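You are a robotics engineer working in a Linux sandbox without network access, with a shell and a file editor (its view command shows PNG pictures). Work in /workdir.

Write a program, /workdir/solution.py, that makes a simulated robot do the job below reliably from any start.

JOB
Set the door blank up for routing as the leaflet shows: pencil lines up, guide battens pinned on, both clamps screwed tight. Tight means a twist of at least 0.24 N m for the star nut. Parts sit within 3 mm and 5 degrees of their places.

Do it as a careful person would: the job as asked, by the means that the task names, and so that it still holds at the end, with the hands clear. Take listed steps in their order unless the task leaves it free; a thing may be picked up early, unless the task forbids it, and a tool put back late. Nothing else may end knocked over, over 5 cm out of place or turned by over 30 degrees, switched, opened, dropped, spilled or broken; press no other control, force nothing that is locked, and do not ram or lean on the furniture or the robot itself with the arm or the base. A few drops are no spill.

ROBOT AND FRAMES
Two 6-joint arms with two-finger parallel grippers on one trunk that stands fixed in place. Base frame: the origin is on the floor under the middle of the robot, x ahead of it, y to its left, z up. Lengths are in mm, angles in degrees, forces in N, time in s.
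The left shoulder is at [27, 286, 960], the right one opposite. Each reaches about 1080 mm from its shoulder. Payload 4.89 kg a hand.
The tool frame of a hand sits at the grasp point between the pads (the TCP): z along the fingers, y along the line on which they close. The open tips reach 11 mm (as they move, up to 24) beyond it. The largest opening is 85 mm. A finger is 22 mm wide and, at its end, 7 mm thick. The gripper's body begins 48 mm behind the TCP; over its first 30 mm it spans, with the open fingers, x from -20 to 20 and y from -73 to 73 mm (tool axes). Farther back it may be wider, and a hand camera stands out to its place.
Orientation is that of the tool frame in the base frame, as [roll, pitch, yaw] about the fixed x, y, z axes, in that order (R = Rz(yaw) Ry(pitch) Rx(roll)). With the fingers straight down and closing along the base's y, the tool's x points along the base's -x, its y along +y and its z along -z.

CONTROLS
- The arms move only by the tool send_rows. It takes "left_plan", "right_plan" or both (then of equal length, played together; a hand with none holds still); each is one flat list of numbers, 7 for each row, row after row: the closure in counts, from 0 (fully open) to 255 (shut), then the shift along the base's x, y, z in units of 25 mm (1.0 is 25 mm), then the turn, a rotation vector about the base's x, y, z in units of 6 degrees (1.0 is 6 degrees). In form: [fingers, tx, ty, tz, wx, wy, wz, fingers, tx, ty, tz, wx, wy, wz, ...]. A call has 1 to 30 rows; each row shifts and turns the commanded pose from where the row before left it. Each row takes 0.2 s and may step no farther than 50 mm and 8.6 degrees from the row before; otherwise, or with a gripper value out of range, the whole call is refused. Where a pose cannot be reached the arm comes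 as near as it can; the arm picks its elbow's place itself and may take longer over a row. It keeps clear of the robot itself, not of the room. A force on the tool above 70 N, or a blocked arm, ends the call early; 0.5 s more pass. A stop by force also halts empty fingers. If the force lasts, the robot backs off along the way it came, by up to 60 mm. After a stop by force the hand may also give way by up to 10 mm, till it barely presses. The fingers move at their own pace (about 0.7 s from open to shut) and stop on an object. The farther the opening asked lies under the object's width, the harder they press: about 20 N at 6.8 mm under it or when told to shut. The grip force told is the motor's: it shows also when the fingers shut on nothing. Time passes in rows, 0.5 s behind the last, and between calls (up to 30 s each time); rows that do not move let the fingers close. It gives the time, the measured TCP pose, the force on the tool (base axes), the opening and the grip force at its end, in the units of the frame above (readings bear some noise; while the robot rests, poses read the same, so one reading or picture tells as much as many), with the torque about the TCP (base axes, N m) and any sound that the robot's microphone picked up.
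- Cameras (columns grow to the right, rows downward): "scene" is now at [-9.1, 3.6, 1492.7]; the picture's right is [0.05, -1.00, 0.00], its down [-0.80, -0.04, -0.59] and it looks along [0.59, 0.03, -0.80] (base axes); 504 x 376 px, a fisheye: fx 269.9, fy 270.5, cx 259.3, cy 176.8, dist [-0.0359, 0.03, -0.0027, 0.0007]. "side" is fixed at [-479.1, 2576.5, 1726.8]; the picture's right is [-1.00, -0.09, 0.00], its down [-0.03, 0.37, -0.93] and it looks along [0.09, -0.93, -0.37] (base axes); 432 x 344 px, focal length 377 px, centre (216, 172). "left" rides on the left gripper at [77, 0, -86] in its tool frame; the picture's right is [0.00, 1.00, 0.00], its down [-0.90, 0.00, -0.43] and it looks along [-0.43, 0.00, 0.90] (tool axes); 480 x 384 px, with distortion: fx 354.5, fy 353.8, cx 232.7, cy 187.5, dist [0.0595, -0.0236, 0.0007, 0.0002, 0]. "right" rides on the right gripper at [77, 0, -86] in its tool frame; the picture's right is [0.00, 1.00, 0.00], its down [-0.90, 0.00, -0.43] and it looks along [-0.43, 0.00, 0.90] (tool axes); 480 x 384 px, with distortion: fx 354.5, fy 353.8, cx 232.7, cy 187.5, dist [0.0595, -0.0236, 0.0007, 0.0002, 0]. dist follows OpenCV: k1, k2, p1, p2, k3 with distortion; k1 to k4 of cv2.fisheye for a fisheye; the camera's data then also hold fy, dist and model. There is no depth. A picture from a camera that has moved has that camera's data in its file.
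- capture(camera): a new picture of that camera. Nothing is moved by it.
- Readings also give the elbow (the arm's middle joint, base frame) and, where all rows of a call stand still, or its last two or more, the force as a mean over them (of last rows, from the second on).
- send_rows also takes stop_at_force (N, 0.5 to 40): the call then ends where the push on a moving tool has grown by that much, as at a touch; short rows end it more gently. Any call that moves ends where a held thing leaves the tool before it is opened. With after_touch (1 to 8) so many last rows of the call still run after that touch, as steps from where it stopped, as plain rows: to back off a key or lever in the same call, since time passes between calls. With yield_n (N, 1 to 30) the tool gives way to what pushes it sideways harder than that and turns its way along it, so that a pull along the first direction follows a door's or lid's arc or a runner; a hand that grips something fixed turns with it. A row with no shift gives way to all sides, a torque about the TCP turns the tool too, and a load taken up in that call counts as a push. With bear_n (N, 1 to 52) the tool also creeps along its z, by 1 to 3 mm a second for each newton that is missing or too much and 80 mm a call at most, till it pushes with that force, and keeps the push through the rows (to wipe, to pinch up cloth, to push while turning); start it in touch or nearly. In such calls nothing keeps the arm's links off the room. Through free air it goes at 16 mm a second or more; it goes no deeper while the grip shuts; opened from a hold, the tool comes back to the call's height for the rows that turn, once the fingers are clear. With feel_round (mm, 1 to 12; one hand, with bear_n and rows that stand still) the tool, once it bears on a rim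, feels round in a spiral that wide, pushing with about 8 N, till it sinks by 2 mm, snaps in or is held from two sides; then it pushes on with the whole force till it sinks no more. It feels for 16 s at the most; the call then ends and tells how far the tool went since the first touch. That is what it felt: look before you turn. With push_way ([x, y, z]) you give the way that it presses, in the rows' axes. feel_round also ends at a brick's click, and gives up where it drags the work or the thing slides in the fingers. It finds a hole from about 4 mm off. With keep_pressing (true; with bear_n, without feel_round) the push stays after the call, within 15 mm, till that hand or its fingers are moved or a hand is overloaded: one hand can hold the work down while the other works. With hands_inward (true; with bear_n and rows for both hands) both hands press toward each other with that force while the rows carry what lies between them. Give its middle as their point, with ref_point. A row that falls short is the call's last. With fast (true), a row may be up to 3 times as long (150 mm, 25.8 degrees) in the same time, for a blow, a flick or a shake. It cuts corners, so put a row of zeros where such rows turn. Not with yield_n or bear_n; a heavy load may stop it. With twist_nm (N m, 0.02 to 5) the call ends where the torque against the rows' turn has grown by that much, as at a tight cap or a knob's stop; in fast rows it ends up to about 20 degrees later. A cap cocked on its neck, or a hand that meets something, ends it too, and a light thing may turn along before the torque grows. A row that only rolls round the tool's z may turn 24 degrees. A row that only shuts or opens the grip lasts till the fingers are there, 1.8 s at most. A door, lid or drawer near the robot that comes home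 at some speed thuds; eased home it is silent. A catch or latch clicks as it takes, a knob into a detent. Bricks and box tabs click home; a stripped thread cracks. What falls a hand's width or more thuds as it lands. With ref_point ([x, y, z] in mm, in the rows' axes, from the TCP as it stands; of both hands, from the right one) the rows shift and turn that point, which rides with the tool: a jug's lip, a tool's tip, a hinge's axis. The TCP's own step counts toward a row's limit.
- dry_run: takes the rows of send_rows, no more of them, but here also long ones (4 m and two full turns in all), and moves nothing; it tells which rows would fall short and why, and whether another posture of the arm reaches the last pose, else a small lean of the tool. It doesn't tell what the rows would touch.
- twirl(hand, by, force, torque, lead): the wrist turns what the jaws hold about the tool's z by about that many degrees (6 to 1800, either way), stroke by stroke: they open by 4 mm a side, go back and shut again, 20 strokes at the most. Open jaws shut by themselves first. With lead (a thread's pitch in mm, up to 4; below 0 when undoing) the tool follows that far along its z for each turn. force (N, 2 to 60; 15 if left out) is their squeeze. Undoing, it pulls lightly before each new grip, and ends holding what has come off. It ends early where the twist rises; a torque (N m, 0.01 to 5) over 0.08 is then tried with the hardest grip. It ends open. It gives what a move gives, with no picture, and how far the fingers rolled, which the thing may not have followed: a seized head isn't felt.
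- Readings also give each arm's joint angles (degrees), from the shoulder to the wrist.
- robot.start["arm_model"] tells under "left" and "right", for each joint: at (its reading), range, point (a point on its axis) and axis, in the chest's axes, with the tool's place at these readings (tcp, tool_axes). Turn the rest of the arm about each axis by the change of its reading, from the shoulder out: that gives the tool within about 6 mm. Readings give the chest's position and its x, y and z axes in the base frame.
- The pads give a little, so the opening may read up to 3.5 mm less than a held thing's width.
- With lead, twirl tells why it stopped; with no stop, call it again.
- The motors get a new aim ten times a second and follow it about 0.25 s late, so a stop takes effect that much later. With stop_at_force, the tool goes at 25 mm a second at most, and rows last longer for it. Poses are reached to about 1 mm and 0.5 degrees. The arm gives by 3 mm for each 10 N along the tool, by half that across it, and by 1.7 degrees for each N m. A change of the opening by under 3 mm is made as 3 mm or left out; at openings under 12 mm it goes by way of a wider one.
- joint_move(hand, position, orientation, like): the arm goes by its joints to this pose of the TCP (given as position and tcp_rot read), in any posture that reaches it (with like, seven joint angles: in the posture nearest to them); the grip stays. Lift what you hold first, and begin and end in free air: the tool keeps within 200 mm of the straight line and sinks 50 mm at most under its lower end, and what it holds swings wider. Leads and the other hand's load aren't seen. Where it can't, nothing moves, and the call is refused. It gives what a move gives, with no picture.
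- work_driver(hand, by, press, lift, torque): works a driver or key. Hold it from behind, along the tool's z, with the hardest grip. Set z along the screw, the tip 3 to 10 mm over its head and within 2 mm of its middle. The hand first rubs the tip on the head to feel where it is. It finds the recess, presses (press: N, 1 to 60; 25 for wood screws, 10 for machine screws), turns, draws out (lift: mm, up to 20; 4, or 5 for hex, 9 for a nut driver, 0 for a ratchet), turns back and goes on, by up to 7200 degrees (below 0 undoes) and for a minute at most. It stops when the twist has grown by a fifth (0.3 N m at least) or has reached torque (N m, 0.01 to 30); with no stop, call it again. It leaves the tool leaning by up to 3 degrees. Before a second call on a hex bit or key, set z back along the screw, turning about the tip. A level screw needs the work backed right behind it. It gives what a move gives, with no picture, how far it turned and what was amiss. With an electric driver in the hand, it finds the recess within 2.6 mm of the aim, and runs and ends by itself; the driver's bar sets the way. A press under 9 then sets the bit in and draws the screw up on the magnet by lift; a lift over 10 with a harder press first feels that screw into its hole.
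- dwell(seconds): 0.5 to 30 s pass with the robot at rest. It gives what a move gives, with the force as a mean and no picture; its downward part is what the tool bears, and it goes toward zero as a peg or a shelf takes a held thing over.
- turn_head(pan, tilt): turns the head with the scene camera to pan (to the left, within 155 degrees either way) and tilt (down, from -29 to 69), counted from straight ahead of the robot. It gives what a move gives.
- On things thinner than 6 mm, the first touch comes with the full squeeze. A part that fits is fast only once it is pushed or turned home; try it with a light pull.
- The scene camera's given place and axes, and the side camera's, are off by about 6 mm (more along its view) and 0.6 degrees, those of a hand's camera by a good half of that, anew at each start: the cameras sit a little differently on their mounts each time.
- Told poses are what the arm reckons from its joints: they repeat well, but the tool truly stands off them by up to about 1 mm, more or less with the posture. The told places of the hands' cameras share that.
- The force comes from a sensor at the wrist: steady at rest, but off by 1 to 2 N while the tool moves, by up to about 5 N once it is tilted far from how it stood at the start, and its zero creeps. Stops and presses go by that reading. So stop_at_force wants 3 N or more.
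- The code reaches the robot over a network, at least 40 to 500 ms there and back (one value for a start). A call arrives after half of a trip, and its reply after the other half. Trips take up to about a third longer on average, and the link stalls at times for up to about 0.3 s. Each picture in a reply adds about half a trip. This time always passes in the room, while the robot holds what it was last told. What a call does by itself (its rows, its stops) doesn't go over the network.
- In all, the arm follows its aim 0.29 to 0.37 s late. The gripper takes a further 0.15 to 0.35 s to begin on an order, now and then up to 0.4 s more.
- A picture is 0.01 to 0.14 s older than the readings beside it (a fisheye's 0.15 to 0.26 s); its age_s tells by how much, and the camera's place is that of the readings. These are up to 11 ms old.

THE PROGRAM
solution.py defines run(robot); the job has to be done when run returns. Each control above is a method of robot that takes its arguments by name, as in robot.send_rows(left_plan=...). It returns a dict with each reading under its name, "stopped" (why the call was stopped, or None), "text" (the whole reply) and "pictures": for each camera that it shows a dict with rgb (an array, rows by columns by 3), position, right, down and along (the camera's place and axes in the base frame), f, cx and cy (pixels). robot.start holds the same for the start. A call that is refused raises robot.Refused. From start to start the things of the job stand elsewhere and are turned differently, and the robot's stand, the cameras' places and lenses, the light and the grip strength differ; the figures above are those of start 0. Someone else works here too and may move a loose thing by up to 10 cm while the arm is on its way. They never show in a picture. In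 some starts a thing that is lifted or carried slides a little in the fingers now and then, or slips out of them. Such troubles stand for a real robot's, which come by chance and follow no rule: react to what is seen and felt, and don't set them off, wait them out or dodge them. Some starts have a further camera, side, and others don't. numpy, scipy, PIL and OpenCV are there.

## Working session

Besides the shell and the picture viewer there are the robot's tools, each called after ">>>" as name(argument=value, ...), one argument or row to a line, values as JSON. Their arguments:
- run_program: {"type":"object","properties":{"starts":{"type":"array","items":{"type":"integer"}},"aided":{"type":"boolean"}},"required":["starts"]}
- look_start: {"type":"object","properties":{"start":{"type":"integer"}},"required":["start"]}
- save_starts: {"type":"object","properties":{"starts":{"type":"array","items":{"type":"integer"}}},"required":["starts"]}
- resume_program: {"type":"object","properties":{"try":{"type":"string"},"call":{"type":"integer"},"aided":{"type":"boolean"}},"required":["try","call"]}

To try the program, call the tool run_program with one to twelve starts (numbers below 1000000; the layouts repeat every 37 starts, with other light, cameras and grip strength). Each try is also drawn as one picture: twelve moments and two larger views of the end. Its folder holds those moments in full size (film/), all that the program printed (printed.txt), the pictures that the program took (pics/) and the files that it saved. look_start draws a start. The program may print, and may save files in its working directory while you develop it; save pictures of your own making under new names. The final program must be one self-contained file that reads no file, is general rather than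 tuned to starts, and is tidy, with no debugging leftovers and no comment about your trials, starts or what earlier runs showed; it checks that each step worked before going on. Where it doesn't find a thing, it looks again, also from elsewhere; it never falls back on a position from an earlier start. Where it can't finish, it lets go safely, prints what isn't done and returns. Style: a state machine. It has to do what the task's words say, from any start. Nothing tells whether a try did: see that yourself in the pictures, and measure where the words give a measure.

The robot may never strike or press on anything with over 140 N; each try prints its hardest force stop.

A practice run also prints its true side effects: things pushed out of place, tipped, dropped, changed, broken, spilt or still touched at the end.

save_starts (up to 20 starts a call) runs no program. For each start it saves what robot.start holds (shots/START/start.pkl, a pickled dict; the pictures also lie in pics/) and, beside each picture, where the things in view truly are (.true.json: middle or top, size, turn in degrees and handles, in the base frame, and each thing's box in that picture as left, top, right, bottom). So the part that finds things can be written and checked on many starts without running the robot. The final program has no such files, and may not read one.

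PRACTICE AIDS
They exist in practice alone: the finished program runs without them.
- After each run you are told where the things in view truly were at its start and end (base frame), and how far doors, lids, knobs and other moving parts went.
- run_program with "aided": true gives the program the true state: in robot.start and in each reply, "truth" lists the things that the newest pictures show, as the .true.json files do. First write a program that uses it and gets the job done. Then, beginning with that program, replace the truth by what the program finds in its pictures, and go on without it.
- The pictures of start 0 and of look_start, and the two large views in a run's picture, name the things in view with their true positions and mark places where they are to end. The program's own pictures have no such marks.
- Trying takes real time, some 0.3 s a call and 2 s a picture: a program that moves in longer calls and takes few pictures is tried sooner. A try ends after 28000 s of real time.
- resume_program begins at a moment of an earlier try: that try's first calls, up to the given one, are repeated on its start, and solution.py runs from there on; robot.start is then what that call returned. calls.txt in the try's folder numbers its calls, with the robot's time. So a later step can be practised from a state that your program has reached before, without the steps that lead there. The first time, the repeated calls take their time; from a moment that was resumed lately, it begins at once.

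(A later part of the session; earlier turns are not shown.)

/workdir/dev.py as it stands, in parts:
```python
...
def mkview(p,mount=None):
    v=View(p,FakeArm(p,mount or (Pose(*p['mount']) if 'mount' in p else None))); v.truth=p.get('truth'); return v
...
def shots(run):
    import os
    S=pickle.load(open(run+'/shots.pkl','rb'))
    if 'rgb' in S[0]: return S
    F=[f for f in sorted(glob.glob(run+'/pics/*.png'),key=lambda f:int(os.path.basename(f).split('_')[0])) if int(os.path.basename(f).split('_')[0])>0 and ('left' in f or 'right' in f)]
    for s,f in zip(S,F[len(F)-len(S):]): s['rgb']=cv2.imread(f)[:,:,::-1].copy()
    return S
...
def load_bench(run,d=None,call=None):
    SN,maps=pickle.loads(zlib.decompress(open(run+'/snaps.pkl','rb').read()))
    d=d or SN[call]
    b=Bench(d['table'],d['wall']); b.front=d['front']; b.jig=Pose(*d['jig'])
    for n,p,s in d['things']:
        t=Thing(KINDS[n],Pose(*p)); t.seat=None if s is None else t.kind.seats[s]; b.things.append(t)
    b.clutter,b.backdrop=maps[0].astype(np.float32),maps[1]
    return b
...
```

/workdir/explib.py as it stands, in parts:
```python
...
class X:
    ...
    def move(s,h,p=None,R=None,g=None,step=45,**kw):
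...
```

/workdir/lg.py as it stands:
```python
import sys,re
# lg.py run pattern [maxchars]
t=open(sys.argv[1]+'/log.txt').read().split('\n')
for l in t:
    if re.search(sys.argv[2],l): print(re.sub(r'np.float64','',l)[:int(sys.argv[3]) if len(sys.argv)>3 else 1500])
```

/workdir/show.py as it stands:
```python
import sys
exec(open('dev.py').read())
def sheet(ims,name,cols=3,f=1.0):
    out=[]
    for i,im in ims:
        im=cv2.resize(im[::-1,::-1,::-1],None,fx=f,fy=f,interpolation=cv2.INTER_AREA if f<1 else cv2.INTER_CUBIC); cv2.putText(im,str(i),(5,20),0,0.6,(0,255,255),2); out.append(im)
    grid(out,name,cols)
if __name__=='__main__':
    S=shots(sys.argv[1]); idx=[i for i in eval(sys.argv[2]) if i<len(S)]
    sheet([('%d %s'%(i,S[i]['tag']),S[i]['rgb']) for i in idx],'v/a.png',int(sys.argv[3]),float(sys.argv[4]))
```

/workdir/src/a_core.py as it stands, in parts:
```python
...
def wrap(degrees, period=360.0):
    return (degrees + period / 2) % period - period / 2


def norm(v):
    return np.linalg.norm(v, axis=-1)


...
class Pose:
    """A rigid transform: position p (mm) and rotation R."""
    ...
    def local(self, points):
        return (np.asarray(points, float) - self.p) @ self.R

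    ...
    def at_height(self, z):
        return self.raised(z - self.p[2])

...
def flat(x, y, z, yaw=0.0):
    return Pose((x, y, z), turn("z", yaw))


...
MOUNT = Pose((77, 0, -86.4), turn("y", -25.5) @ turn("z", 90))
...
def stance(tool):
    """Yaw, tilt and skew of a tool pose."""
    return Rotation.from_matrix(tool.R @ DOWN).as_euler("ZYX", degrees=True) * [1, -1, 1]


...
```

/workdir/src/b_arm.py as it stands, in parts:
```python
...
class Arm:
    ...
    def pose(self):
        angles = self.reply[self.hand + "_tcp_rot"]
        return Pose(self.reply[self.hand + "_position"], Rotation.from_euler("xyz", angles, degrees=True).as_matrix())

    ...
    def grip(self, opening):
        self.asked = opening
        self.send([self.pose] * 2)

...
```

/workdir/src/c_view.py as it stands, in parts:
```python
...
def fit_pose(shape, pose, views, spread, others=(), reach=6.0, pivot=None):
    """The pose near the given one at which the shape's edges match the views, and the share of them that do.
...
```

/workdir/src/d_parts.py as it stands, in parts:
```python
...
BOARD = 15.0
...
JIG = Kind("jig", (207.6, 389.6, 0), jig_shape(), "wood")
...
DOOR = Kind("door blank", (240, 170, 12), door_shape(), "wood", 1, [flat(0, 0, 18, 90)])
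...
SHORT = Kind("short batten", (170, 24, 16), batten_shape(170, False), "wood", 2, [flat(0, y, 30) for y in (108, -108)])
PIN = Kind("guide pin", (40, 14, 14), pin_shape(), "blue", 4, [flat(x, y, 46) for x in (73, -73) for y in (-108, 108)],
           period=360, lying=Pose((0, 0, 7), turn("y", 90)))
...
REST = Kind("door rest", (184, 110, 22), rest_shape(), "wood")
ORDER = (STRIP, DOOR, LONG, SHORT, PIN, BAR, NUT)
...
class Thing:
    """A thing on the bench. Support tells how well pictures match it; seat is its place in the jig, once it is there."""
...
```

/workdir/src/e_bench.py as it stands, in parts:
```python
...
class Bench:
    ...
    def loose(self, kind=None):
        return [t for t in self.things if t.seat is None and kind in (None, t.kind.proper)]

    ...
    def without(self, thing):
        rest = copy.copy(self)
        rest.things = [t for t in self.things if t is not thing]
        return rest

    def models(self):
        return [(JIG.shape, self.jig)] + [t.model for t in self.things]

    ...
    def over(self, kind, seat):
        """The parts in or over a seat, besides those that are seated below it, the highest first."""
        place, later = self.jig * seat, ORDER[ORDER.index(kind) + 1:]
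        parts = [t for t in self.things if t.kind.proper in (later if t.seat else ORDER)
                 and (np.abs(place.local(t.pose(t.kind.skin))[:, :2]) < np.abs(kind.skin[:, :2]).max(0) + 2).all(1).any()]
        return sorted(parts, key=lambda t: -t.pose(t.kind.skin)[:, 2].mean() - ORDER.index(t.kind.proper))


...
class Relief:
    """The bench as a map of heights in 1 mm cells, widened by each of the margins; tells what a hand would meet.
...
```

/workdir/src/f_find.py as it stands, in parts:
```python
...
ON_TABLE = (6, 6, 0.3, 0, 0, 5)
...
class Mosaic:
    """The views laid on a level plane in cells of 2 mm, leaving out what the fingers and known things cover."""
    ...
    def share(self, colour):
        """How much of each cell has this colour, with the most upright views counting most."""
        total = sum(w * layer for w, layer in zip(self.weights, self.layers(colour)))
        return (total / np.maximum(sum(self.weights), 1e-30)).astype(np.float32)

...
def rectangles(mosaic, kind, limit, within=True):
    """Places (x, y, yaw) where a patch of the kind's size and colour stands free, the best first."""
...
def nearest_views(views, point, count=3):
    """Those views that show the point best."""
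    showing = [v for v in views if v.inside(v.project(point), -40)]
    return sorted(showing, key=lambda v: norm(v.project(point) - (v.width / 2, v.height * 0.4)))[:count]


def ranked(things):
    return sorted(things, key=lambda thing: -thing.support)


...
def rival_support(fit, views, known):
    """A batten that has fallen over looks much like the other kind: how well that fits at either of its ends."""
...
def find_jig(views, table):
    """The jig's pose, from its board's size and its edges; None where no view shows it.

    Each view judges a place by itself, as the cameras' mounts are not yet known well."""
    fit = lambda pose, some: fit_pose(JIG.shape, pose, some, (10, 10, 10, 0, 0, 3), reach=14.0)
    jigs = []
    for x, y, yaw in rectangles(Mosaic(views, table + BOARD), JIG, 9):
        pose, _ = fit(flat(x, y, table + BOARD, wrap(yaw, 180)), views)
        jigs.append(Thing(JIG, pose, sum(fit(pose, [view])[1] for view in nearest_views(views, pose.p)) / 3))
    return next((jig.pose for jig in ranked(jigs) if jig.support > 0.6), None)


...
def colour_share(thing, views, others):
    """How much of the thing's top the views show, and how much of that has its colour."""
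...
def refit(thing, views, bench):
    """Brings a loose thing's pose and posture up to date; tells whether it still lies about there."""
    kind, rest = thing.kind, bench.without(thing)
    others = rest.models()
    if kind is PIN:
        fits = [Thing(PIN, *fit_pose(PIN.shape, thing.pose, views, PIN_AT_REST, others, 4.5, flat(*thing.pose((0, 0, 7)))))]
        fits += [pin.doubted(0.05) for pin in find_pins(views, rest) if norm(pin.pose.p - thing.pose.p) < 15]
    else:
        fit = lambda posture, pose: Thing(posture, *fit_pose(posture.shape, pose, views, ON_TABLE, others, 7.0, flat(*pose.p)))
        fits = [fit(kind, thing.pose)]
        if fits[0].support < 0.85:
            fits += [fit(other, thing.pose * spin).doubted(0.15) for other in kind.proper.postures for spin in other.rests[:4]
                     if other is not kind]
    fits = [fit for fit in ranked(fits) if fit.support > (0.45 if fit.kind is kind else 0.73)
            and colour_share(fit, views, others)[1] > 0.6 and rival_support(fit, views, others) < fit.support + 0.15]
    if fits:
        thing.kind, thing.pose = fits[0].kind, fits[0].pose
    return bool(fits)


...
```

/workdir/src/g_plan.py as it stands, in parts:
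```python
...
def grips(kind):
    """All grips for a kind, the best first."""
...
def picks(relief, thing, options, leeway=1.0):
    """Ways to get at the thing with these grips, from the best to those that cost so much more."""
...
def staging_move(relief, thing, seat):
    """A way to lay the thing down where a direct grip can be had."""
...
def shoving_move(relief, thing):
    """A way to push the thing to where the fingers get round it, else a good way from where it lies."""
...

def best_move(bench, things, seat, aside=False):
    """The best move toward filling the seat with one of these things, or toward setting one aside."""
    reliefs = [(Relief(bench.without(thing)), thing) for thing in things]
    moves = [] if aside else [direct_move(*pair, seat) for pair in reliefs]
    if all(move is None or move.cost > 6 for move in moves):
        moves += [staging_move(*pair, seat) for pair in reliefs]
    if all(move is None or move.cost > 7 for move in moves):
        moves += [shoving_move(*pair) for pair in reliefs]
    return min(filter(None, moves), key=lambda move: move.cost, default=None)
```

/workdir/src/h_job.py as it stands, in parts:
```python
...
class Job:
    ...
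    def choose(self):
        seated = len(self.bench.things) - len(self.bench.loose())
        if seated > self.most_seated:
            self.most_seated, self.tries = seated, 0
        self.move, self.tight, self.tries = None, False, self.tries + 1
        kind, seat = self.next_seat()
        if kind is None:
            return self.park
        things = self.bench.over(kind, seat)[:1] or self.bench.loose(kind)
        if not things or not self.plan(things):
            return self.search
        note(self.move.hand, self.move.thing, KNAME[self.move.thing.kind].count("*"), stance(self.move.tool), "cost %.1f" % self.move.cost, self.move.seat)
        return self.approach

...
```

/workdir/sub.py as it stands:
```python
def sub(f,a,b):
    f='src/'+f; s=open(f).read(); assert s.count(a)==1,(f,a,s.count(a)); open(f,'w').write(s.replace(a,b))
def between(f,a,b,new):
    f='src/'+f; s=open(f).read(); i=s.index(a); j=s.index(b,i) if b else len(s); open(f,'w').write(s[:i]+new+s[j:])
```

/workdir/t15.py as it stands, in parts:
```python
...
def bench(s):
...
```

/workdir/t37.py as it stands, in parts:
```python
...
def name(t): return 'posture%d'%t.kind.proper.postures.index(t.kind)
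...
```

View /workdir/v/a.png

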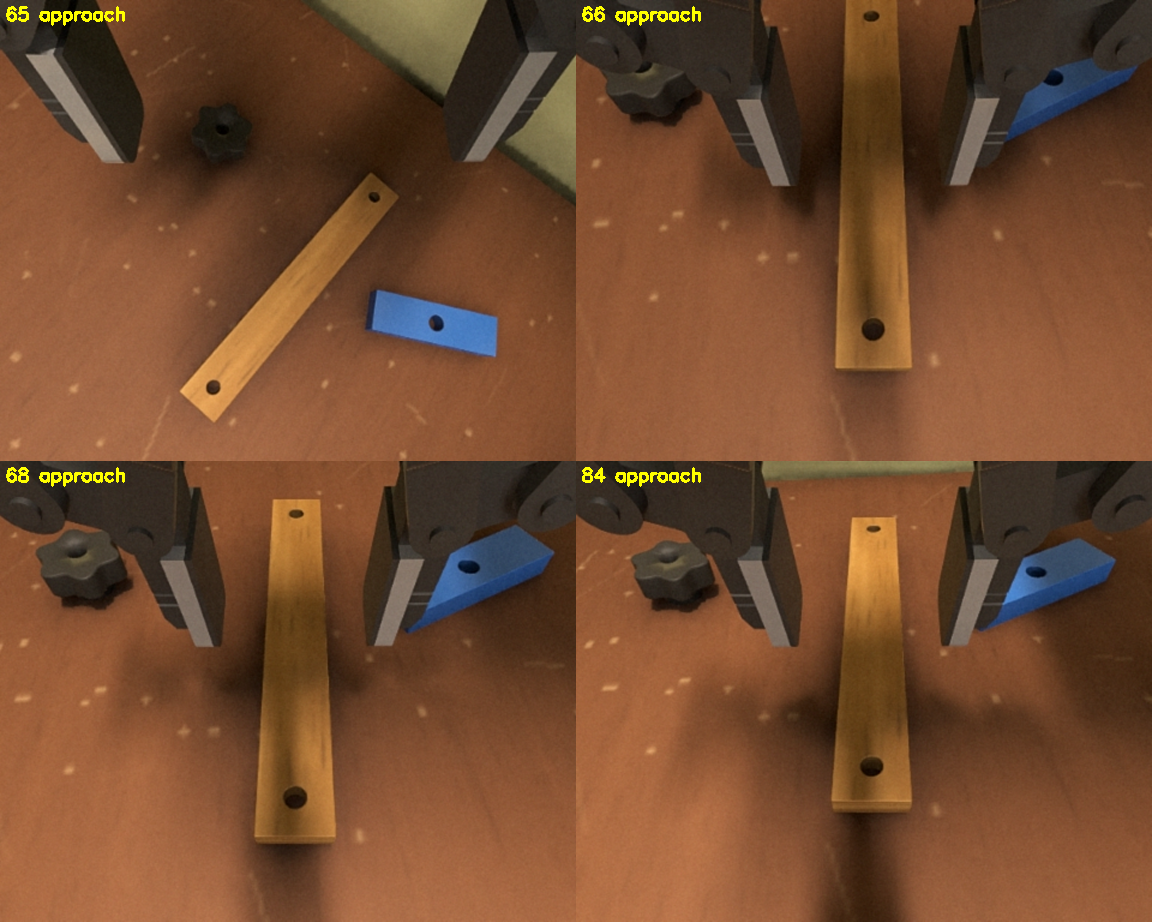

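```bash
cd /workdir && sed -n 1,110p src/c_view.py; cat > t64.py <<'EOF'
exec(open('dev.py').read())
R='runs/035_start215'; S=shots(R)
for i in (65,66,68,70,72,74,76,78,80,82,84):
    b=load_bench(R,d=S[i]['job']); v=mkview(S[i])
    t=min(b.loose(SHORT),key=lambda t:norm(t.pose.p[:2]-(842,-470))); o=b.without(t).models()
    p,s=fit_pose(t.kind.shape,t.pose,[v],ON_TABLE,o,7.0,flat(*t.pose.p))
    print(i,'%.2f'%s,np.array(colour_share(Thing(SHORT,p),[v],o)))
EOF
python3 t64.py
```

```text
# ---------------------------------------------------------------- pictures and model fitting

class View:
    """A hand camera's picture, with the pose of the tool and the camera."""

    def __init__(self, picture, arm):
        self.rgb = picture["rgb"].astype(np.float32)
        self.height, self.width = self.rgb.shape[:2]
        self.K = np.array([[picture["f"], 0, picture["cx"]], [0, picture["fy"], picture["cy"]], [0, 0, 1.0]])
        self.dist = np.array(picture["dist"], float)
        self.tone = cv2.GaussianBlur(np.log(self.rgb + 20.0), (0, 0), 0.6)
        self.level = cv2.GaussianBlur(self.rgb, (0, 0), 0.6)
        u, _, vt = np.linalg.svd(np.array([picture["right"], picture["down"], picture["along"]], float).T)
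        self.tool = Pose(arm.pose.p, u @ vt @ MOUNT.R.T)
        self.hand, self.opening = arm.hand, arm.opening
        self.remount(arm.mount)

    def remount(self, mount):
        self.camera = self.tool * mount
        pieces = [self.tool(piece * [1, side, 1]) for side in (-1, 1) for piece in finger_pieces(self.opening)]
        self.hidden = self.silhouette(pieces, 3)

    def silhouette(self, hulls, grow):
        """The pixels that these convex solids cover, widened by so many."""
        mask = np.zeros((self.height, self.width), np.uint8)
        for hull in hulls:
            cv2.fillConvexPoly(mask, cv2.convexHull(self.project(hull).round().astype(np.int32)), 1)
        return cv2.dilate(mask, np.ones((2 * grow + 1,) * 2, np.uint8)) > 0

    @cached_property
    def colours(self):
        """Masks of the table and of the parts' colours, told from the table's own hue and brightness."""
        logs = np.log(cv2.GaussianBlur(self.rgb, (0, 0), 1.0) + 6.0)
        tones = np.dstack([logs[..., 0] - logs[..., 1], logs[..., 1] - logs[..., 2], logs[..., 1]])
        brown = (tones[..., 0] > tones[..., 1]) & (tones[..., 0] > 0.2) & ~self.hidden
        table = np.median(tones[brown], 0) if brown.mean() > 0.05 else (0.5, 0.3, np.median(tones[..., 2]) - 0.9)
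        red, yellow, light = np.moveaxis(tones - table, 2, 0)
        blue = red + yellow + tones[..., 0] + tones[..., 1] < -1.12
        wood = ((yellow - red > 0.2) & (yellow > -0.1) & (light > -0.1)) | ((light > 0.6) & ~blue)
        dark = (red < -0.18) & ((yellow < -0.08) | (light < -0.5)) & ~blue & (light < 0.45)
        return {"table": (np.abs(red) < 0.2) & (np.abs(yellow) < 0.2) & (light < 0.6),
                "wood": wood, "blue": blue, "dark": dark, "any": wood | blue | dark}

    def project(self, points, camera=None):
        q, k = (camera or self.camera).local(points), self.dist
        x, y = q[..., 0] / np.maximum(q[..., 2], 1.0), q[..., 1] / np.maximum(q[..., 2], 1.0)
        r2 = np.minimum(x * x + y * y, 1.2)
        gain = 1 + r2 * (k[0] + r2 * (k[1] + r2 * k[4]))
        a = x * gain + 2 * k[2] * x * y + k[3] * (r2 + 2 * np.minimum(x * x, 1.2))
        b = y * gain + 2 * k[3] * x * y + k[2] * (r2 + 2 * np.minimum(y * y, 1.2))
        return np.clip(np.stack([a * self.K[0, 0] + self.K[0, 2], b * self.K[1, 1] + self.K[1, 2]], -1), -3e3, 3e3)

    def on_level(self, pixels, z):
        """Where the rays through these pixels meet the height z."""
        pixels = np.asarray(pixels, float).reshape(-1, 1, 2)
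        rays = np.c_[cv2.undistortPoints(pixels, self.K, self.dist).reshape(-1, 2), np.ones(len(pixels))] @ self.camera.R.T
        return self.camera.p + rays * ((z - self.camera.p[2]) / np.minimum(rays[:, 2], -1e-3))[:, None]

    def inside(self, pixels, margin=2):
        u, v = pixels[..., 0], pixels[..., 1]
        return (u > margin) & (v > margin) & (u < self.width - 1 - margin) & (v < self.height - 1 - margin)

    def shows(self, pixels, margin=2):
        ok = self.inside(pixels, margin)
        at = np.where(ok[..., None], pixels, 0).round().astype(int)
        return ok & ~self.hidden[at[..., 1], at[..., 0]]


def sample(image, pixels):
    grid = np.asarray(pixels, np.float32).reshape(len(pixels), -1, 2)
    values = cv2.remap(image, grid[..., 0], grid[..., 1], cv2.INTER_LINEAR, borderMode=cv2.BORDER_REPLICATE)
    return values.reshape(pixels.shape[:-1] + image.shape[2:])


class Shape:
    """A model: solid boxes and upright rods, and the edges that pictures show of it."""

    def __init__(self):
        self.boxes, self.rods, self.flanks = [], [], []
        self.points, self.tangents = np.zeros((0, 3)), np.zeros((0, 3))

    def add_edge(self, points, tangents):
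        self.points = np.vstack([self.points, points])
        self.tangents = np.vstack([self.tangents, np.broadcast_to(tangents, points.shape)])

    def line(self, a, b, spacing=3.0):
        a, b = np.array(a, float), np.array(b, float)
        count = max(3, int(norm(b - a) / spacing))
        self.add_edge(a + np.linspace(0, 1, count + 2)[1:-1, None] * (b - a), unit(b - a))

    def outline(self, corners, z, spacing=3.0):
        for a, b in zip(corners, corners[1:] + corners[:1]):
            self.line((*a, z), (*b, z), spacing)

    def ring(self, x, y, z, radius, count=16):
        t = np.arange(count) * 2 * np.pi / count
        points = np.c_[x + radius * np.cos(t), y + radius * np.sin(t), np.full(count, z)]
        self.add_edge(points, unit(np.roll(points, -1, 0) - np.roll(points, 1, 0)))

    def prism(self, corners, height, spacing=3.0):
        self.outline(corners, height, spacing)
        self.outline(corners, 0, 2 * spacing)
        for corner in corners:
            self.line((*corner, 0), (*corner, height), spacing)

    def solid(self, xs, ys, zs):
        self.boxes.append(np.sort([xs, ys, zs], axis=1).astype(float).T)

65 1.00 [1.   0.93]
66 1.00 [1.   0.36]
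68 0.98 [1.   0.53]
70 0.98 [0.95 0.36]
72 1.00 [0.93 0.33]
74 0.98 [0.84 0.27]
76 0.99 [1.   0.59]
78 0.99 [1.   0.54]
80 0.97 [1.   0.57]
82 1.00 [1.   0.51]
84 1.00 [1.   0.63]
```

```bash
cd /workdir && cp -r src src_bak_035 && cat > e1.py <<'EOF'
from sub import *
sub('f_find.py','''    fits = [fit for fit in ranked(fits) if fit.support > (0.45 if fit.kind is kind else 0.73)
            and colour_share(fit, views, others)[1] > 0.6 and rival_support(fit, views, others) < fit.support + 0.15]
''','''    fits = [fit for fit in ranked(fits) if fit.support > (0.45 if fit.kind is kind else 0.73)
            and colour_share(fit, views, others)[1] > (0.1 if fit.support > 0.88 else 0.6)
            and rival_support(fit, views, others) < fit.support + 0.15]
''')
sub('f_find.py','''    """Brings a loose thing's pose and posture up to date; tells whether it still lies about there."""
''','''    """Brings a loose thing's pose and posture up to date; tells whether it still lies about there.

    The hand's shadow may hide a thing's colour, so little of that is asked for where the edges match well."""
''')
EOF
python3 e1.py; cat > t65.py <<'EOF'
exec(open('dev.py').read())
R='runs/035_start221'; S=shots(R)
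for idx in (range(1,9),range(9,17)):
    views=[mkview(S[i],MOUNT) for i in idx]; table=740
    fit = lambda pose, some: fit_pose(JIG.shape, pose, some, (10, 10, 10, 0, 0, 3), reach=14.0)
    m=Mosaic(views, table + BOARD)
    for x, y, yaw in rectangles(m, JIG, 9):
        pose, s = fit(flat(x, y, table + BOARD, wrap(yaw, 180)), views)
        print(round(x),round(y),yaw,pose,'%.2f'%s,np.array([fit(pose, [view])[1] for view in nearest_views(views, pose.p)]))
    print()
    cv2.imwrite('v/m%d.png'%idx[0],cv2.resize((m.share('wood')*200+m.seen*40).astype(np.uint8)[::-1,::-1],None,fx=1.2,fy=1.2))
cv2.imwrite('v/b.png',cv2.imread('v/m1.png'))
EOF
python3 t65.py; python3 show.py runs/035_start221 'range(1,9)' 4 0.7
```

```text
1029 -696 89.11368015414259 (1027.6, -686.5, 776.3; yaw 90.01, lean 0.00) 0.13 [0.13]
1231 -26 93.9306358381503 (1230.1, -32.2, 761.0; yaw -89.36, lean 0.00) 0.25 [0.32 0.27]
790 -691 91.52215799614645 (797.6, -697.3, 744.0; yaw -88.69, lean 0.00) 0.10 [0.2  0.14]
1221 103 96.33911368015416 (1224.7, 106.1, 751.2; yaw -83.56, lean 0.00) 0.28 [0.3  0.35 0.22]
836 -9 0.0 (835.5, -8.9, 756.3; yaw -0.20, lean 0.00) 0.28 [0.34 0.31 0.39]
802 249 103.56454720616571 (802.5, 248.0, 756.6; yaw -76.65, lean 0.00) 0.13 [0.18 0.11 0.21]

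1228 5 103.56454720616571 (1231.8, 1.5, 755.2; yaw -77.01, lean 0.00) 0.22 [0.23 0.3 ]
836 -5 178.22736030828517 (837.4, 3.9, 757.8; yaw -0.27, lean 0.00) 0.50 [0.86 0.94]
1143 -750 21.676300578034684 (1160.8, -755.5, 736.3; yaw 24.13, lean 0.00) 0.10 []
746 -783 171.0019267822736 (757.7, -789.3, 753.3; yaw -5.45, lean 0.00) 0.07 []
801 247 96.33911368015416 (800.4, 250.3, 756.2; yaw -82.86, lean 0.00) 0.13 [0.18 0.16 0.12]
906 -672 79.47976878612717 (905.3, -669.1, 760.6; yaw 79.53, lean 0.00) 0.05 [0.04]
```

View /workdir/v/a.png

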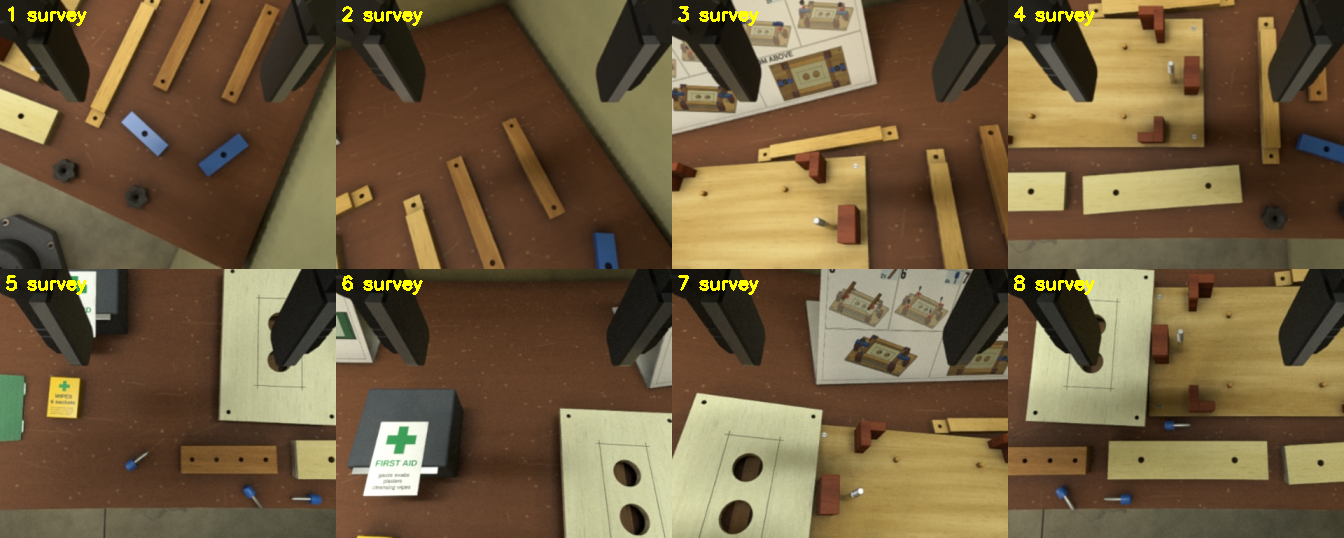

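```bash
cd /workdir && cat > e1.py <<'EOF'
from sub import *
sub('f_find.py','''        pose, _ = fit(flat(x, y, table + BOARD, wrap(yaw, 180)), views)
        jigs.append(Thing(JIG, pose, sum(fit(pose, [view])[1] for view in nearest_views(views, pose.p)) / 3))
''','''        starts = [flat(x, y, table + BOARD, wrap(yaw, 180)) * flat(*shift, 0)
                  for shift in ((0, 0), (0, 20), (0, -20), (16, 0), (-16, 0))]
        pose, _ = max((fit(start, views) for start in starts), key=lambda found: found[1])
        supports = [fit(pose, [view])[1] for view in nearest_views(views, pose.p)]
        jigs.append(Thing(JIG, pose, sum(supports) / max(2, len(supports))))
''')
EOF
python3 e1.py; cat > t65.py <<'EOF'
exec(open('dev.py').read())
import sys,time
for R in [r for g in sys.argv[1:] for r in sorted(glob.glob(g))]:
    S=shots(R); SN,maps=pickle.loads(zlib.decompress(open(R+'/snaps.pkl','rb').read()))
    if not SN: continue
    true=Pose(*SN[min(SN)]['jig'])
    idx=[i for i,s in enumerate(S) if s['tag']=='survey'][:8]
    views=[mkview(S[i],MOUNT) for i in idx]; table=740; t0=time.time(); got=[]
    _r=ranked
    def ranked(t): got.extend(_r(t)); return _r(t)
    p=find_jig(views,740); ranked=_r
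    print(R[5:],None if p is None else (p.p-true.p).round(),np.array([t.support for t in got[:3]]),'%.1fs'%(time.time()-t0),flush=True)
EOF
(OMP_NUM_THREADS=1 python3 t65.py 'runs/033_*' 'runs/029_*' > p0.txt 2>&1 &) ; OMP_NUM_THREADS=1 timeout 560 python3 t65.py 'runs/035_*' 'runs/02[0-5]_*' > p1.txt 2>&1; sleep 5; cat p0.txt p1.txt | paste - - | column -t -s$'\t'
```

```text
bash: column: command not found
```

```bash
cd /workdir && cat p0.txt p1.txt | paste - -
```

```text
033_start200 [-1. -2. -2.] [0.94 0.53 0.4 ] 8.3s	033_start201 [ 1. -3. -4.] [0.94 0.38 0.24] 7.7s
033_start202 [ 1.  0. -6.] [0.9  0.39 0.31] 6.2s	033_start203 [ 1.  1. -2.] [0.94 0.3  0.19] 6.4s
033_start204 [-3. -1. -3.] [0.95 0.39 0.37] 6.5s	033_start205 [ 3.  3. -4.] [0.9  0.36 0.31] 7.9s
033_start206 [-5. -0.  0.] [0.91 0.4  0.24] 7.3s	033_start207 [-2. -0.  0.] [0.93 0.26 0.24] 7.2s
033_start208 [-0. -3. -4.] [0.89 0.42 0.28] 7.6s	033_start209 [0. 1. 4.] [0.94 0.35 0.32] 6.6s
033_start210 [-2.  1. -2.] [0.94 0.41 0.37] 7.2s	033_start211 [-0.  0.  7.] [0.92 0.36 0.36] 6.9s
035_start212 [ 1. -2. -6.] [0.94 0.3  0.26] 8.3s	035_start213 [-0. -2.  1.] [0.95 0.28 0.12] 6.3s
035_start214 [-2.  1.  4.] [0.95 0.43 0.4 ] 6.2s	035_start215 [-1. -2.  3.] [0.9  0.39 0.36] 6.2s
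035_start216 [-4. -0.  1.] [0.92 0.35 0.35] 7.6s	035_start217 [-4.  3.  2.] [0.94 0.45 0.39] 6.6s
035_start218 [-1. -1. -2.] [0.92 0.44 0.24] 6.8s	035_start219 [-2.  1.  1.] [0.91 0.48 0.28] 6.9s
035_start220 [ 1. -0. -3.] [0.94 0.38 0.37] 6.8s	035_start221 [-4. -2.  1.] [0.86 0.37 0.3 ] 8.5s
035_start222 [-2.  2.  4.] [0.96 0.32 0.22] 6.0s	035_start223 [-0. -0. -5.] [0.95 0.41 0.35] 7.3s
Traceback (most recent call last):	  File "/workdir/t65.py", line 11, in <module>
  File "src/f_find.py", line 20, in __init__	    rim = np.vstack([v.on_level([(0, 0), (v.width, 0), (0, v.height), (v.width, v.height)], z) for v in views])
```

```bash
cd /workdir && cat src/d_parts.py | sed -n 1,183p
```

```text
# ---------------------------------------------------------------- the jig and its parts
# The jig's frame lies at the middle of its board's top, with the studs on its y axis.
# A part's frame lies at the middle of its underside, with x along its length; a pin's under its head.

BOARD = 15.0
SIGNS = (-1, 1)


def jig_shape():
    shape = Shape()
    shape.solid((-103.8, 103.8), (-194.8, 194.8), (-BOARD, 0))
    shape.outline(rectangle(103.8, 194.8), 0, 5.0)
    for b in SIGNS:
        for a in SIGNS:
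            stop = (85.8, 120.8), (63.1, 120.8), (63.1, 133.8), (98.8, 133.8), (98.8, 98.1), (85.8, 98.1)
            shape.prism([(a * x, b * y) for x, y in stop], 41.5, 2.0)
            shape.solid((a * 63.1, a * 98.8), (b * 120.8, b * 133.8), (0, 41.5))
            shape.solid((a * 85.8, a * 98.8), (b * 98.1, b * 133.8), (0, 41.5))
            shape.ring(a * 88.2, b * 180.1, 0, 3.5, 8)
            shape.rod(a * 57, b * 70, (0, 10), 4.0)
        shape.prism([(x, b * 175 + y) for x, y in rectangle(21.9, 10.8)], 45.8, 2.0)
        shape.solid((-21.9, 21.9), (b * 164.2, b * 185.8), (0, 45.8))
        shape.rod(0, b * 146, (0, 74), 3.95)
        shape.flank(0, b * 146, (48, 70), (3.95, 3.95))
        shape.ring(0, b * 146, 73.8, 3.15)
    return shape


def finger_shape(opening):
    """The sharp edges of the pads, in the tool's frame."""
    shape, tip = Shape(), tip_reach(opening) - 1.7
    for side in SIGNS:
        inner, outer = side * (opening / 2 - 0.5), side * (opening / 2 + 7.7)
        shape.line((9.64, inner, tip), (9.64, outer, tip), 0.8)
        shape.line((-6.6, inner, tip), (6.6, inner, tip), 0.7)
        shape.line((-9.64, inner, tip - 4), (-9.64, inner, tip - 25), 1.0)
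        shape.line((9.64, outer, tip), (9.64, outer, tip - 5), 0.8)
    return shape


def slab(length, width, height, holes=(), radius=0.0):
    shape = Shape()
    shape.solid((-length / 2, length / 2), (-width / 2, width / 2), (0, height))
    shape.prism(rectangle(length / 2, width / 2), height, 3.0 if length > 100 else 2.0)
    for x, y in holes:
        shape.ring(x, y, height, radius, 24)
    return shape


def door_shape():
    shape = slab(240, 170, 12, rectangle(108, 73), 3.1)
    for a in SIGNS:
        shape.ring(a * 28, 0, 12, 17.8, 60)
    return shape


def batten_shape(length, laps_low):
    """A batten with a half lap and a hole at each end."""
    shape, end, shoulder = Shape(), length / 2, length / 2 - 24.8
    shape.solid((-shoulder, shoulder), (-12, 12), (0, 16))
    shape.solid((-end, end), (-12, 12), (0, 8) if laps_low else (8, 16))
    shape.outline(rectangle(shoulder if laps_low else end, 12), 16, 3.0 if laps_low else 2.5)
    shape.outline(rectangle(end if laps_low else shoulder, 12), 0, 6.0)
    for a in SIGNS:
        shape.ring(a * (end - 12), 0, 8 if laps_low else 16, 3.6, 24)
        if laps_low:
            shape.outline([(a * (end - 12.4) + x, y) for x, y in rectangle(12.4, 12)], 8, 2.0)
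    return shape


def edgewise_shape(length, lap_side):
    """A batten on its edge, with its underside toward -y."""
    shape, end, shoulder = Shape(), length / 2, length / 2 - 24.8
    shape.solid((-shoulder, shoulder), (-8, 8), (0, 24))
    shape.solid((-end, end), (0, 8 * lap_side), (0, 24))
    half = [(end, 8 * lap_side), (end, 0), (shoulder, 0), (shoulder, -8 * lap_side)]
    shape.prism(half + [(-x, y) for x, y in half[::-1]], 24, 2.0)
    return shape


def rest_shape():
    shape = Shape()
    shape.solid((-77, 77), (-10, 10), (0, 14))
    for a in SIGNS:
        shape.solid((a * 77, a * 92), (-55, 55), (0, 22))
        shape.prism([(a * 84.5 + x, y) for x, y in rectangle(7.5, 55)], 22)
    return shape


def nut_shape(hub_up):
    shape, star = Shape(), (1, 10) if hub_up else (10, 19)
    shape.rod(0, 0, (0, 19), 9.0)
    shape.rod(0, 0, star, 14.0)
    for a in np.arange(6) * np.pi / 3:
        shape.rod(13.5 * np.cos(a), 13.5 * np.sin(a), star, 4.2)
    for z in (star[0] - 0.5, star[1] + 0.6):
        shape.ring(0, 0, z, 16.3 + 1.9 * np.cos(np.arange(72) * np.pi / 6), 72)
    for radius in (4.2, 9.0) if hub_up else ():
        shape.ring(0, 0, 20, radius, int(5 * radius))
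    return shape


def pin_shape():
    shape = Shape()
    shape.rod(0, 0, (0, 12.5), 7.0)
    shape.rod(0, 0, (12.5, 14), 5.5)
    shape.rod(0, 0, (-21.5, 0), 3.0)
    shape.rod(0, 0, (-26, -21.5), 1.0)
    for zs, radii in (((0, 12.5), (7, 7)), ((-21.5, -0.5), (3, 3)), ((-26, -21.5), (1, 3))):
        shape.flank(0, 0, zs, radii)
    shape.ring(0, 0, 0, 7.0, 40)
    shape.ring(0, 0, 14, 5.5, 36)
    shape.ring(0, 0, -26, 1.0, 10)
    return shape


class Kind:
    """A kind of thing: its size as it lies, its model, its colour and, for the job's parts, where they belong.

    A part that has fallen over counts as a kind of its own, one of the postures of the proper kind."""

    def __init__(self, name, size, shape, colour, count=1, seats=(), period=180, lying=Pose()):
        self.name, self.size, self.shape, self.colour = name, np.array(size, float), shape, colour
        self.count, self.seats, self.period, self.lying = count, list(seats), period, lying
        self.proper, self.postures, self.righted = self, [self], None
        self.rests = [flat(0, 0, 0, yaw) for yaw in {60: (0, 15, 30, 45), 180: (0,), 360: (0, 180)}[period]]
        self.corners = np.vstack(shape.hulls())
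        self.skin = box_skin(*zip(self.corners.min(0), self.corners.max(0)), 12.0)
        tops = [box_skin(*zip(low[:2] + 4, high[:2] - 4), (high[2],) * 2, 5.0) for low, high in shape.boxes]
        _, (low, high), radius = max(shape.rods, key=lambda rod: rod[2], default=(0, (0, 0), 0))
        self.patch = np.vstack(tops or [box_skin(*[(-radius / 3, radius / 3)] * 2, (low + 4, high - 2), 2.0)])
        self.core = np.vstack([box_skin(*zip(hull.min(0) + 3.5, hull.max(0) - 3.5), 6.0) for hull in shape.hulls()[:2]])

    def tipped(self, axis, degrees):
        """Its pose when it is turned so far and set down on the origin."""
        corners = self.corners @ turn(axis, degrees).T
        return Pose((*-corners[:, :2].mean(0), -corners[:, 2].min()), turn(axis, degrees))

    def add_posture(self, size, shape, period, righting):
        """A way to lie from which it has to be turned about an axis by so many degrees."""
        kind = Kind(self.name, size, shape, self.colour, self.count, period=period)
        kind.proper, kind.righted = self, kind.tipped(*righting)
        self.postures.append(kind)


JIG = Kind("jig", (207.6, 389.6, 0), jig_shape(), "wood")
STRIP = Kind("backing strip", (238, 56, 18), slab(238, 56, 18, [(-70, 0), (70, 0)], 4.75), "wood", 2,
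             [flat(x, 0, 0, 90) for x in (57, -57)])
DOOR = Kind("door blank", (240, 170, 12), door_shape(), "wood", 1, [flat(0, 0, 18, 90)])
LONG = Kind("long batten", (240, 24, 16), batten_shape(240, True), "wood", 2, [flat(x, 0, 30, 90) for x in (73, -73)])
SHORT = Kind("short batten", (170, 24, 16), batten_shape(170, False), "wood", 2, [flat(0, y, 30) for y in (108, -108)])
PIN = Kind("guide pin", (40, 14, 14), pin_shape(), "blue", 4, [flat(x, y, 46) for x in (73, -73) for y in (-108, 108)],
           period=360, lying=Pose((0, 0, 7), turn("y", 90)))
BAR = Kind("clamp bar", (80, 24, 12), slab(80, 24, 12, [(0, 0)], 4.75), "blue", 2, [flat(0, y, 46, 90) for y in (146, -146)])
NUT = Kind("star nut", (34, 34, 20), nut_shape(False), "dark", 2, [flat(0, y, 58) for y in (146, -146)], period=60)
BLOCK = Kind("pin block", (140, 40, 22), slab(140, 40, 22), "wood")
REST = Kind("door rest", (184, 110, 22), rest_shape(), "wood")
ORDER = (STRIP, DOOR, LONG, SHORT, PIN, BAR, NUT)

STRIP.add_posture((238, 18, 56), slab(238, 18, 56), 180, ("x", 45))
LONG.add_posture((240, 24, 16), batten_shape(240, False), 180, ("y", 180))
LONG.add_posture((240, 16, 24), edgewise_shape(240, -1), 360, ("x", 45))
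SHORT.add_posture((170, 24, 16), batten_shape(170, True), 180, ("y", 180))
SHORT.add_posture((170, 16, 24), edgewise_shape(170, 1), 360, ("x", 45))
BAR.add_posture((80, 12, 24), slab(80, 12, 24), 180, ("x", 42))
NUT.add_posture((34, 34, 20), nut_shape(True), 60, ("y", -107))
NUT.rests += [flat(0, 0, 0, yaw) * NUT.tipped("y", 47) * spin for yaw in range(0, 360, 20) for spin in NUT.rests]


class Thing:
    """A thing on the bench. Support tells how well pictures match it; seat is its place in the jig, once it is there."""

    def __init__(self, kind, pose, support=0.0):
        self.kind, self.pose, self.support, self.seat = kind, pose, support, None

    def doubted(self, amount):
        return Thing(self.kind, self.pose, self.support - amount)

    @property
    def model(self):
        return self.kind.shape, self.pose
```

```bash
cd /workdir && cat > t66.py <<'EOF'
exec(open('dev.py').read())
R='runs/035_start220'; SN,maps=pickle.loads(zlib.decompress(open(R+'/snaps.pkl','rb').read()))
for c in (33,58,81,105,128,151,199,319):
    b=load_bench(R,call=min(SN,key=lambda k:abs(k-c)))
    t=min(b.loose(PIN),key=lambda t:norm(t.pose.p[:2]-(952,55)))
    r=Relief(b.without(t)); P=picks(r,t,grips(PIN))
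    print(c,t,[(m.hand,round(m.cost,1),stance(m.tool).round(),m.grip.width,m.opening) for m in P[:2]])
    m=shoving_move(r,t); print('   shove',m and (m.hand,round(m.cost,1),stance(m.tool).round(),m.grip.family[1],m.grip.steer,m.distance,round(m.grip.cover,1)))
EOF
python3 t66.py; python3 lg.py runs/035_start220 'choose@(319|326|336|431|441|489|491)' 700
```

```text
33 guide pin at (952.7, 54.9, 747.3; yaw 72.90, lean 90.00) [('left', np.float64(8.2), array([-17.,  15.,  -0.]), 14, 32)]
   shove ('left', np.float64(36.7), array([ -5.,   8., -20.]), 180, 12, 30, np.float64(1.8))
58 guide pin at (952.7, 54.9, 747.3; yaw 72.90, lean 90.00) [('left', np.float64(8.2), array([-17.,  15.,  -0.]), 14, 32)]
   shove ('left', np.float64(36.7), array([ -5.,   8., -20.]), 180, 12, 30, np.float64(1.8))
81 guide pin at (952.7, 54.9, 747.3; yaw 72.90, lean 90.00) [('left', np.float64(8.2), array([-17.,  15.,  -0.]), 14, 32)]
   shove ('left', np.float64(36.7), array([ -5.,   8., -20.]), 180, 12, 30, np.float64(1.8))
105 guide pin at (952.7, 54.9, 747.3; yaw 72.90, lean 90.00) [('left', np.float64(8.2), array([-17.,  15.,  -0.]), 14, 32)]
   shove ('left', np.float64(21.5), array([ -5.,   8., -30.]), 0, 12, 120, np.float64(-2.3))
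128 guide pin at (952.7, 54.9, 747.3; yaw 72.90, lean 90.00) []
   shove ('left', np.float64(21.5), array([ -5.,   8., -30.]), 0, 12, 120, np.float64(-2.3))
151 guide pin at (952.7, 54.9, 747.3; yaw 72.90, lean 90.00) []
   shove ('left', np.float64(21.5), array([ -5.,   8., -30.]), 0, 12, 120, np.float64(-2.3))
199 guide pin at (952.7, 54.9, 747.3; yaw 72.90, lean 90.00) []
   shove ('left', np.float64(21.5), array([ -5.,   8., -30.]), 0, 12, 120, np.float64(-2.3))
319 guide pin at (952.7, 54.9, 747.3; yaw 72.90, lean 90.00) []
   shove ('left', np.float64(21.5), array([ -5.,   8., -30.]), 0, 12, 120, np.float64(-2.3))
[choose@319] left guide pin at (952.7, 54.9, 747.3; yaw 72.90, lean 90.00) 0 [-5.1 8. -30. ] cost 21.5 None; [approach] guide pin at (952.7, 54.9, 747.3; yaw 72.90, lean 90.00) [0. 0. 0.] [-5.1 8. -30. ] 0; [shove] at [0.4 -0.3 -0.2][-0. -0. -0.1] [-1.3 -1.1 0. ]; shoved 0 12 120 True 125.47 [-1.7 -0.6 -0.2]; 
[choose@326] left guide pin at (963.5, 175.4, 747.3; yaw 84.90, lean 90.00) 0 [84.9 -38. 0. ] cost 4.0 (-73.0, 108.0, 46.0; yaw 0.00, lean 0.00); [approach] #88; [check] #89; #90; SIGHT guide pin 0 (948.4, 67.8, 751.6; yaw 120.73, lean 126.00) [0.49]; #91; #92; SIGHT guide pin 0 (950.9, 57.2, 747.4; yaw 91.42, lean 90.00) [0.61]; 
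[choose@336] left guide pin at (950.9, 57.2, 747.4; yaw 91.42, lean 90.00) 0 [1.42 -0. -38. ] cost 38.2 None; [approach] #93; guide pin at (950.7, 57.7, 747.4; yaw 90.28, lean 90.00) [0. 0. 0.] [0.28 4. -30. ] 0; [shove] at [0.3 -0.4 -0.2][0.1 0.1 -0.07] [-1.1 -0.9 0.1]; shoved 0 0 120 True 125.80 [-1.1 -1.5 -0.9]; 
[choose@431] left guide pin at (955.7, 84.7, 747.5; yaw 91.71, lean 90.00) 0 [1.71 15. -0. ] cost 10.4 None; [approach] #119; #120; guide pin at (953.9, 84.6, 747.5; yaw 88.69, lean 90.00) [1.7 -0.16 0.02] [10.69 -0. -20. ] 0; [shove] at [0.4 -0.4 0.3][0.04 -0.2 0.11] [-1.3 -0.7 1. ]; shoved 180 12 20 True 22.76 [-1. 0.6 2.6]; 
[choose@441] left guide pin at (960.2, 66.9, 747.5; yaw 100.69, lean 90.00) 0 [10.69 15. 0. ] cost 11.0 None; [approach] #121; 
[choose@489] left guide pin at (963.2, 154.2, 747.4; yaw 83.44, lean 90.00) 0 [-6.56 8. -6. ] cost 6.7 None; [approach] #137; 
[choose@491] left guide pin at (957.5, 109.0, 747.5; yaw 90.36, lean 90.00) 0 [0.36 8. -6. ] cost 9.0 None; [approach] #138; #139; guide pin at (957.8, 108.9, 747.6; yaw 90.25, lean 90.00) [0.13 0.34 0.14] [0.25 8. -6. ] 22; [grasp] at [0.1 -0.2 0. ][0.1 -0.3 0.06]; width 14.10 [-1.2 -0.4 0.9]; [lay_down] 
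```

```bash
cd /workdir && cat > t67.py <<'EOF'
exec(open('dev.py').read())
import sys,time
def cost(b,t):
    P=picks(Relief(b.without(t)),t,grips(t.kind),0.0); return P[0].cost if P else 99
seen=set()
for R in [r for g in sys.argv[1:] for r in sorted(glob.glob(g))]:
    SN,maps=pickle.loads(zlib.decompress(open(R+'/snaps.pkl','rb').read()))
    if not SN or min(SN)>80: continue
    b=load_bench(R,call=min(SN)); out=[]; t0=time.time()
    for k in ORDER:
        for seat in k.seats:
            if not b.loose(k): break
            filled=copy.copy(b); filled.things=b.things+[Thing(k,b.jig*seat)]
            for t in b.loose():
                if t.kind.proper in ORDER[ORDER.index(k)+1:] and (np.abs(b.jig.local(t.pose(t.kind.skin))[:,:2])<JIG.size[:2]/2+50).all(1).any():
                    a=cost(filled,t)
                    if a>2:
                        n=cost(b,t)
                        if a>n+1: out.append('%s:%s %.1f>%.1f'%(k.name.split()[0],t.kind.name.split()[1],n,a))
            t=min(b.loose(k),key=lambda t:cost(b,t)) if len(b.loose(k))>1 and k is PIN else b.loose(k)[0]
            if k is DOOR: b.things.append(Thing(REST,t.pose.at_height(740)))
            t.pose=b.jig*seat; t.seat=seat
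    print(R[5:],int(R.split('start')[1])%37,'%.0fs'%(time.time()-t0),out,flush=True)
EOF
(OMP_NUM_THREADS=1 python3 t67.py 'runs/033_*' 'runs/029_*' > p0.txt 2>&1 &) ; OMP_NUM_THREADS=1 timeout 560 python3 t67.py 'runs/035_*' 'runs/02[0-8]_*' > p1.txt 2>&1; sleep 5; cat p0.txt p1.txt | grep -v '\[\]'; cat p0.txt p1.txt | awk '{print $2}' | sort -nu | tr '\n' ' '; cat p0.txt p1.txt | awk '{print $3}' | sort -n | tail -1
```

```text
[-1. 1 15 16 17 18 19 20 21 22 23 27 28 29 30 31 32 33 34 35 36 14sgrep: (standard input): binary file matches
```

```bash
cd /workdir && pgrep -af 't6[57].py'; sleep 20; cat p0.txt p1.txt | tr -d '\0' | grep -av '\[\]' | cut -c1-200; cat p0.txt p1.txt | tr -d '\0' | awk '{print $2}' | sort -nu | tr '\n' ' '; ls -d runs/0*| sed 's/_start.*//' | uniq -c | tr '\n' ' '
```

```text
033_start201 16 6s ['door:batten 7.4>12.1']
029_start145 [-1.  4.  2.] [0.94 0.36 0.34] 8.9s
029_start146 [-2. -4. -3.] [0.94 0.35 0.28] 11.2s
029_start147 [ 3.  0. -5.] [0.88 0.38 0.29] 14.1s
035_start220 35 4s ['long:pin 8.2>99.0']
Traceback (most recent call last):
  File "/workdir/t67.py", line 7, in <module>
    SN,maps=pickle.loads(zlib.decompress(open(R+'/snaps.pkl','rb').read()))
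                                         ~~~~^^^^^^^^^^^^^^^^^^^^^
FileNotFoundError: [Errno 2] No such file or directory: 'runs/025_start4/snaps.pkl'
0 1 2 4 15 16 17 18 19 20 21 22 23 24 25 26 27 28 29 30 31 32 33 34 35 36       1 runs/003       1 runs/004       1 runs/005       2 runs/006       1 runs/007       1 runs/008       1 runs/009       1 runs/010       1 runs/011      12 runs/012      12 runs/013      10 runs/014       1 runs/015       1 runs/016       1 runs/017       8 runs/018       1 runs/019       1 runs/020       1 runs/021       1 runs/022       1 runs/023       1 runs/024       1 runs/025       1 runs/026      12 runs/027       1 runs/028      12 runs/029       1 runs/030       1 runs/031       1 runs/032      12 runs/033       1 runs/034      12 runs/035 
```

```bash
cd /workdir && cat > e1.py <<'EOF'
from sub import *
sub('g_plan.py','''def best_move(bench, things, seat, aside=False):''','''def shut_in(bench, kind, seat):
    """A later part, as a list, that lies so close to the jig that it had better be moved before this seat is filled."""
    filled = copy.copy(bench)
    filled.things = bench.things + [Thing(kind, bench.jig * seat)]
    for thing in bench.loose():
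        close = (np.abs(bench.jig.local(thing.pose(thing.kind.skin))[:, :2]) < JIG.size[:2] / 2 + 50).all(1).any()
        if close and thing.kind.proper in ORDER[ORDER.index(kind) + 1:]:
            reliefs = [Relief(state.without(thing)) for state in (bench, filled)]
            now, then = (min((move.cost for move in picks(relief, thing, grips(thing.kind), 0.0)), default=99)
                         for relief in reliefs)
            if then > now + 4 and staging_move(reliefs[0], thing, thing.kind.proper.seats[0]):
                return [thing]
    return []


def best_move(bench, things, seat, aside=False):''')
sub('h_job.py','''        things = self.bench.over(kind, seat)[:1] or self.bench.loose(kind)
''','''        first = self.bench.over(kind, seat)[:1] or self.tries < 9 and shut_in(self.bench, kind, seat)
        things = first or self.bench.loose(kind)
''')
EOF
python3 e1.py; cat > t68.py <<'EOF'
import glob,re,numpy as np
n=0
for f in sorted(glob.glob('runs/0[23]*/log.txt')):
    for l in open(f).read().split('\n'):
        if re.match(r'\[choose@\d+\] \w+ star nut',l) and '[carry]' in l:
            m=re.findall(r'in hand \[([^\]]*)\]\[([^\]]*)\] ([0-9.]+)',l); n+=1
            if not m: continue
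            d=np.array([[float(x) for x in a.split()] for a,b,s in m]); r=np.array([[float(x) for x in b.split()] for a,b,s in m])
            if np.abs(d).max()>1.3 or 'CAUGHT' in l: print(f[5:18],d[:2].tolist(),r[0].tolist(),m[0][2],l.count('CAUGHT'),re.findall(r'10 (\w+) \[([^\]]*)\]',l)[:1])
print(n)
EOF
python3 t68.py
```

```text
027_start30/l [[-1.8, 3.1, 2.5], [0.3, -0.0, -0.3]] [4.61, 2.72, 0.18] 0.91 2 [('False', '0.5 -0.2 8.6')]
029_start115/ [[0.2, -0.1, -0.2], [-3.6, 0.0, 3.0]] [-0.45, -0.39, -0.15] 0.82 3 [('False', '0.1 -0.5 9.1')]
035_start222/ [[-1.5, 2.7, 2.7], [0.3, -0.1, -0.3]] [4.25, 2.61, 0.46] 0.89 3 [('False', '0.3 -0.1 8.7')]
035_start222/ [[-3.0, 2.2, 3.0], [-0.2, -0.1, 0.1]] [3.39, 4.73, 0.58] 0.87 3 [('False', '0.2 -0. 9. ')]
90
```

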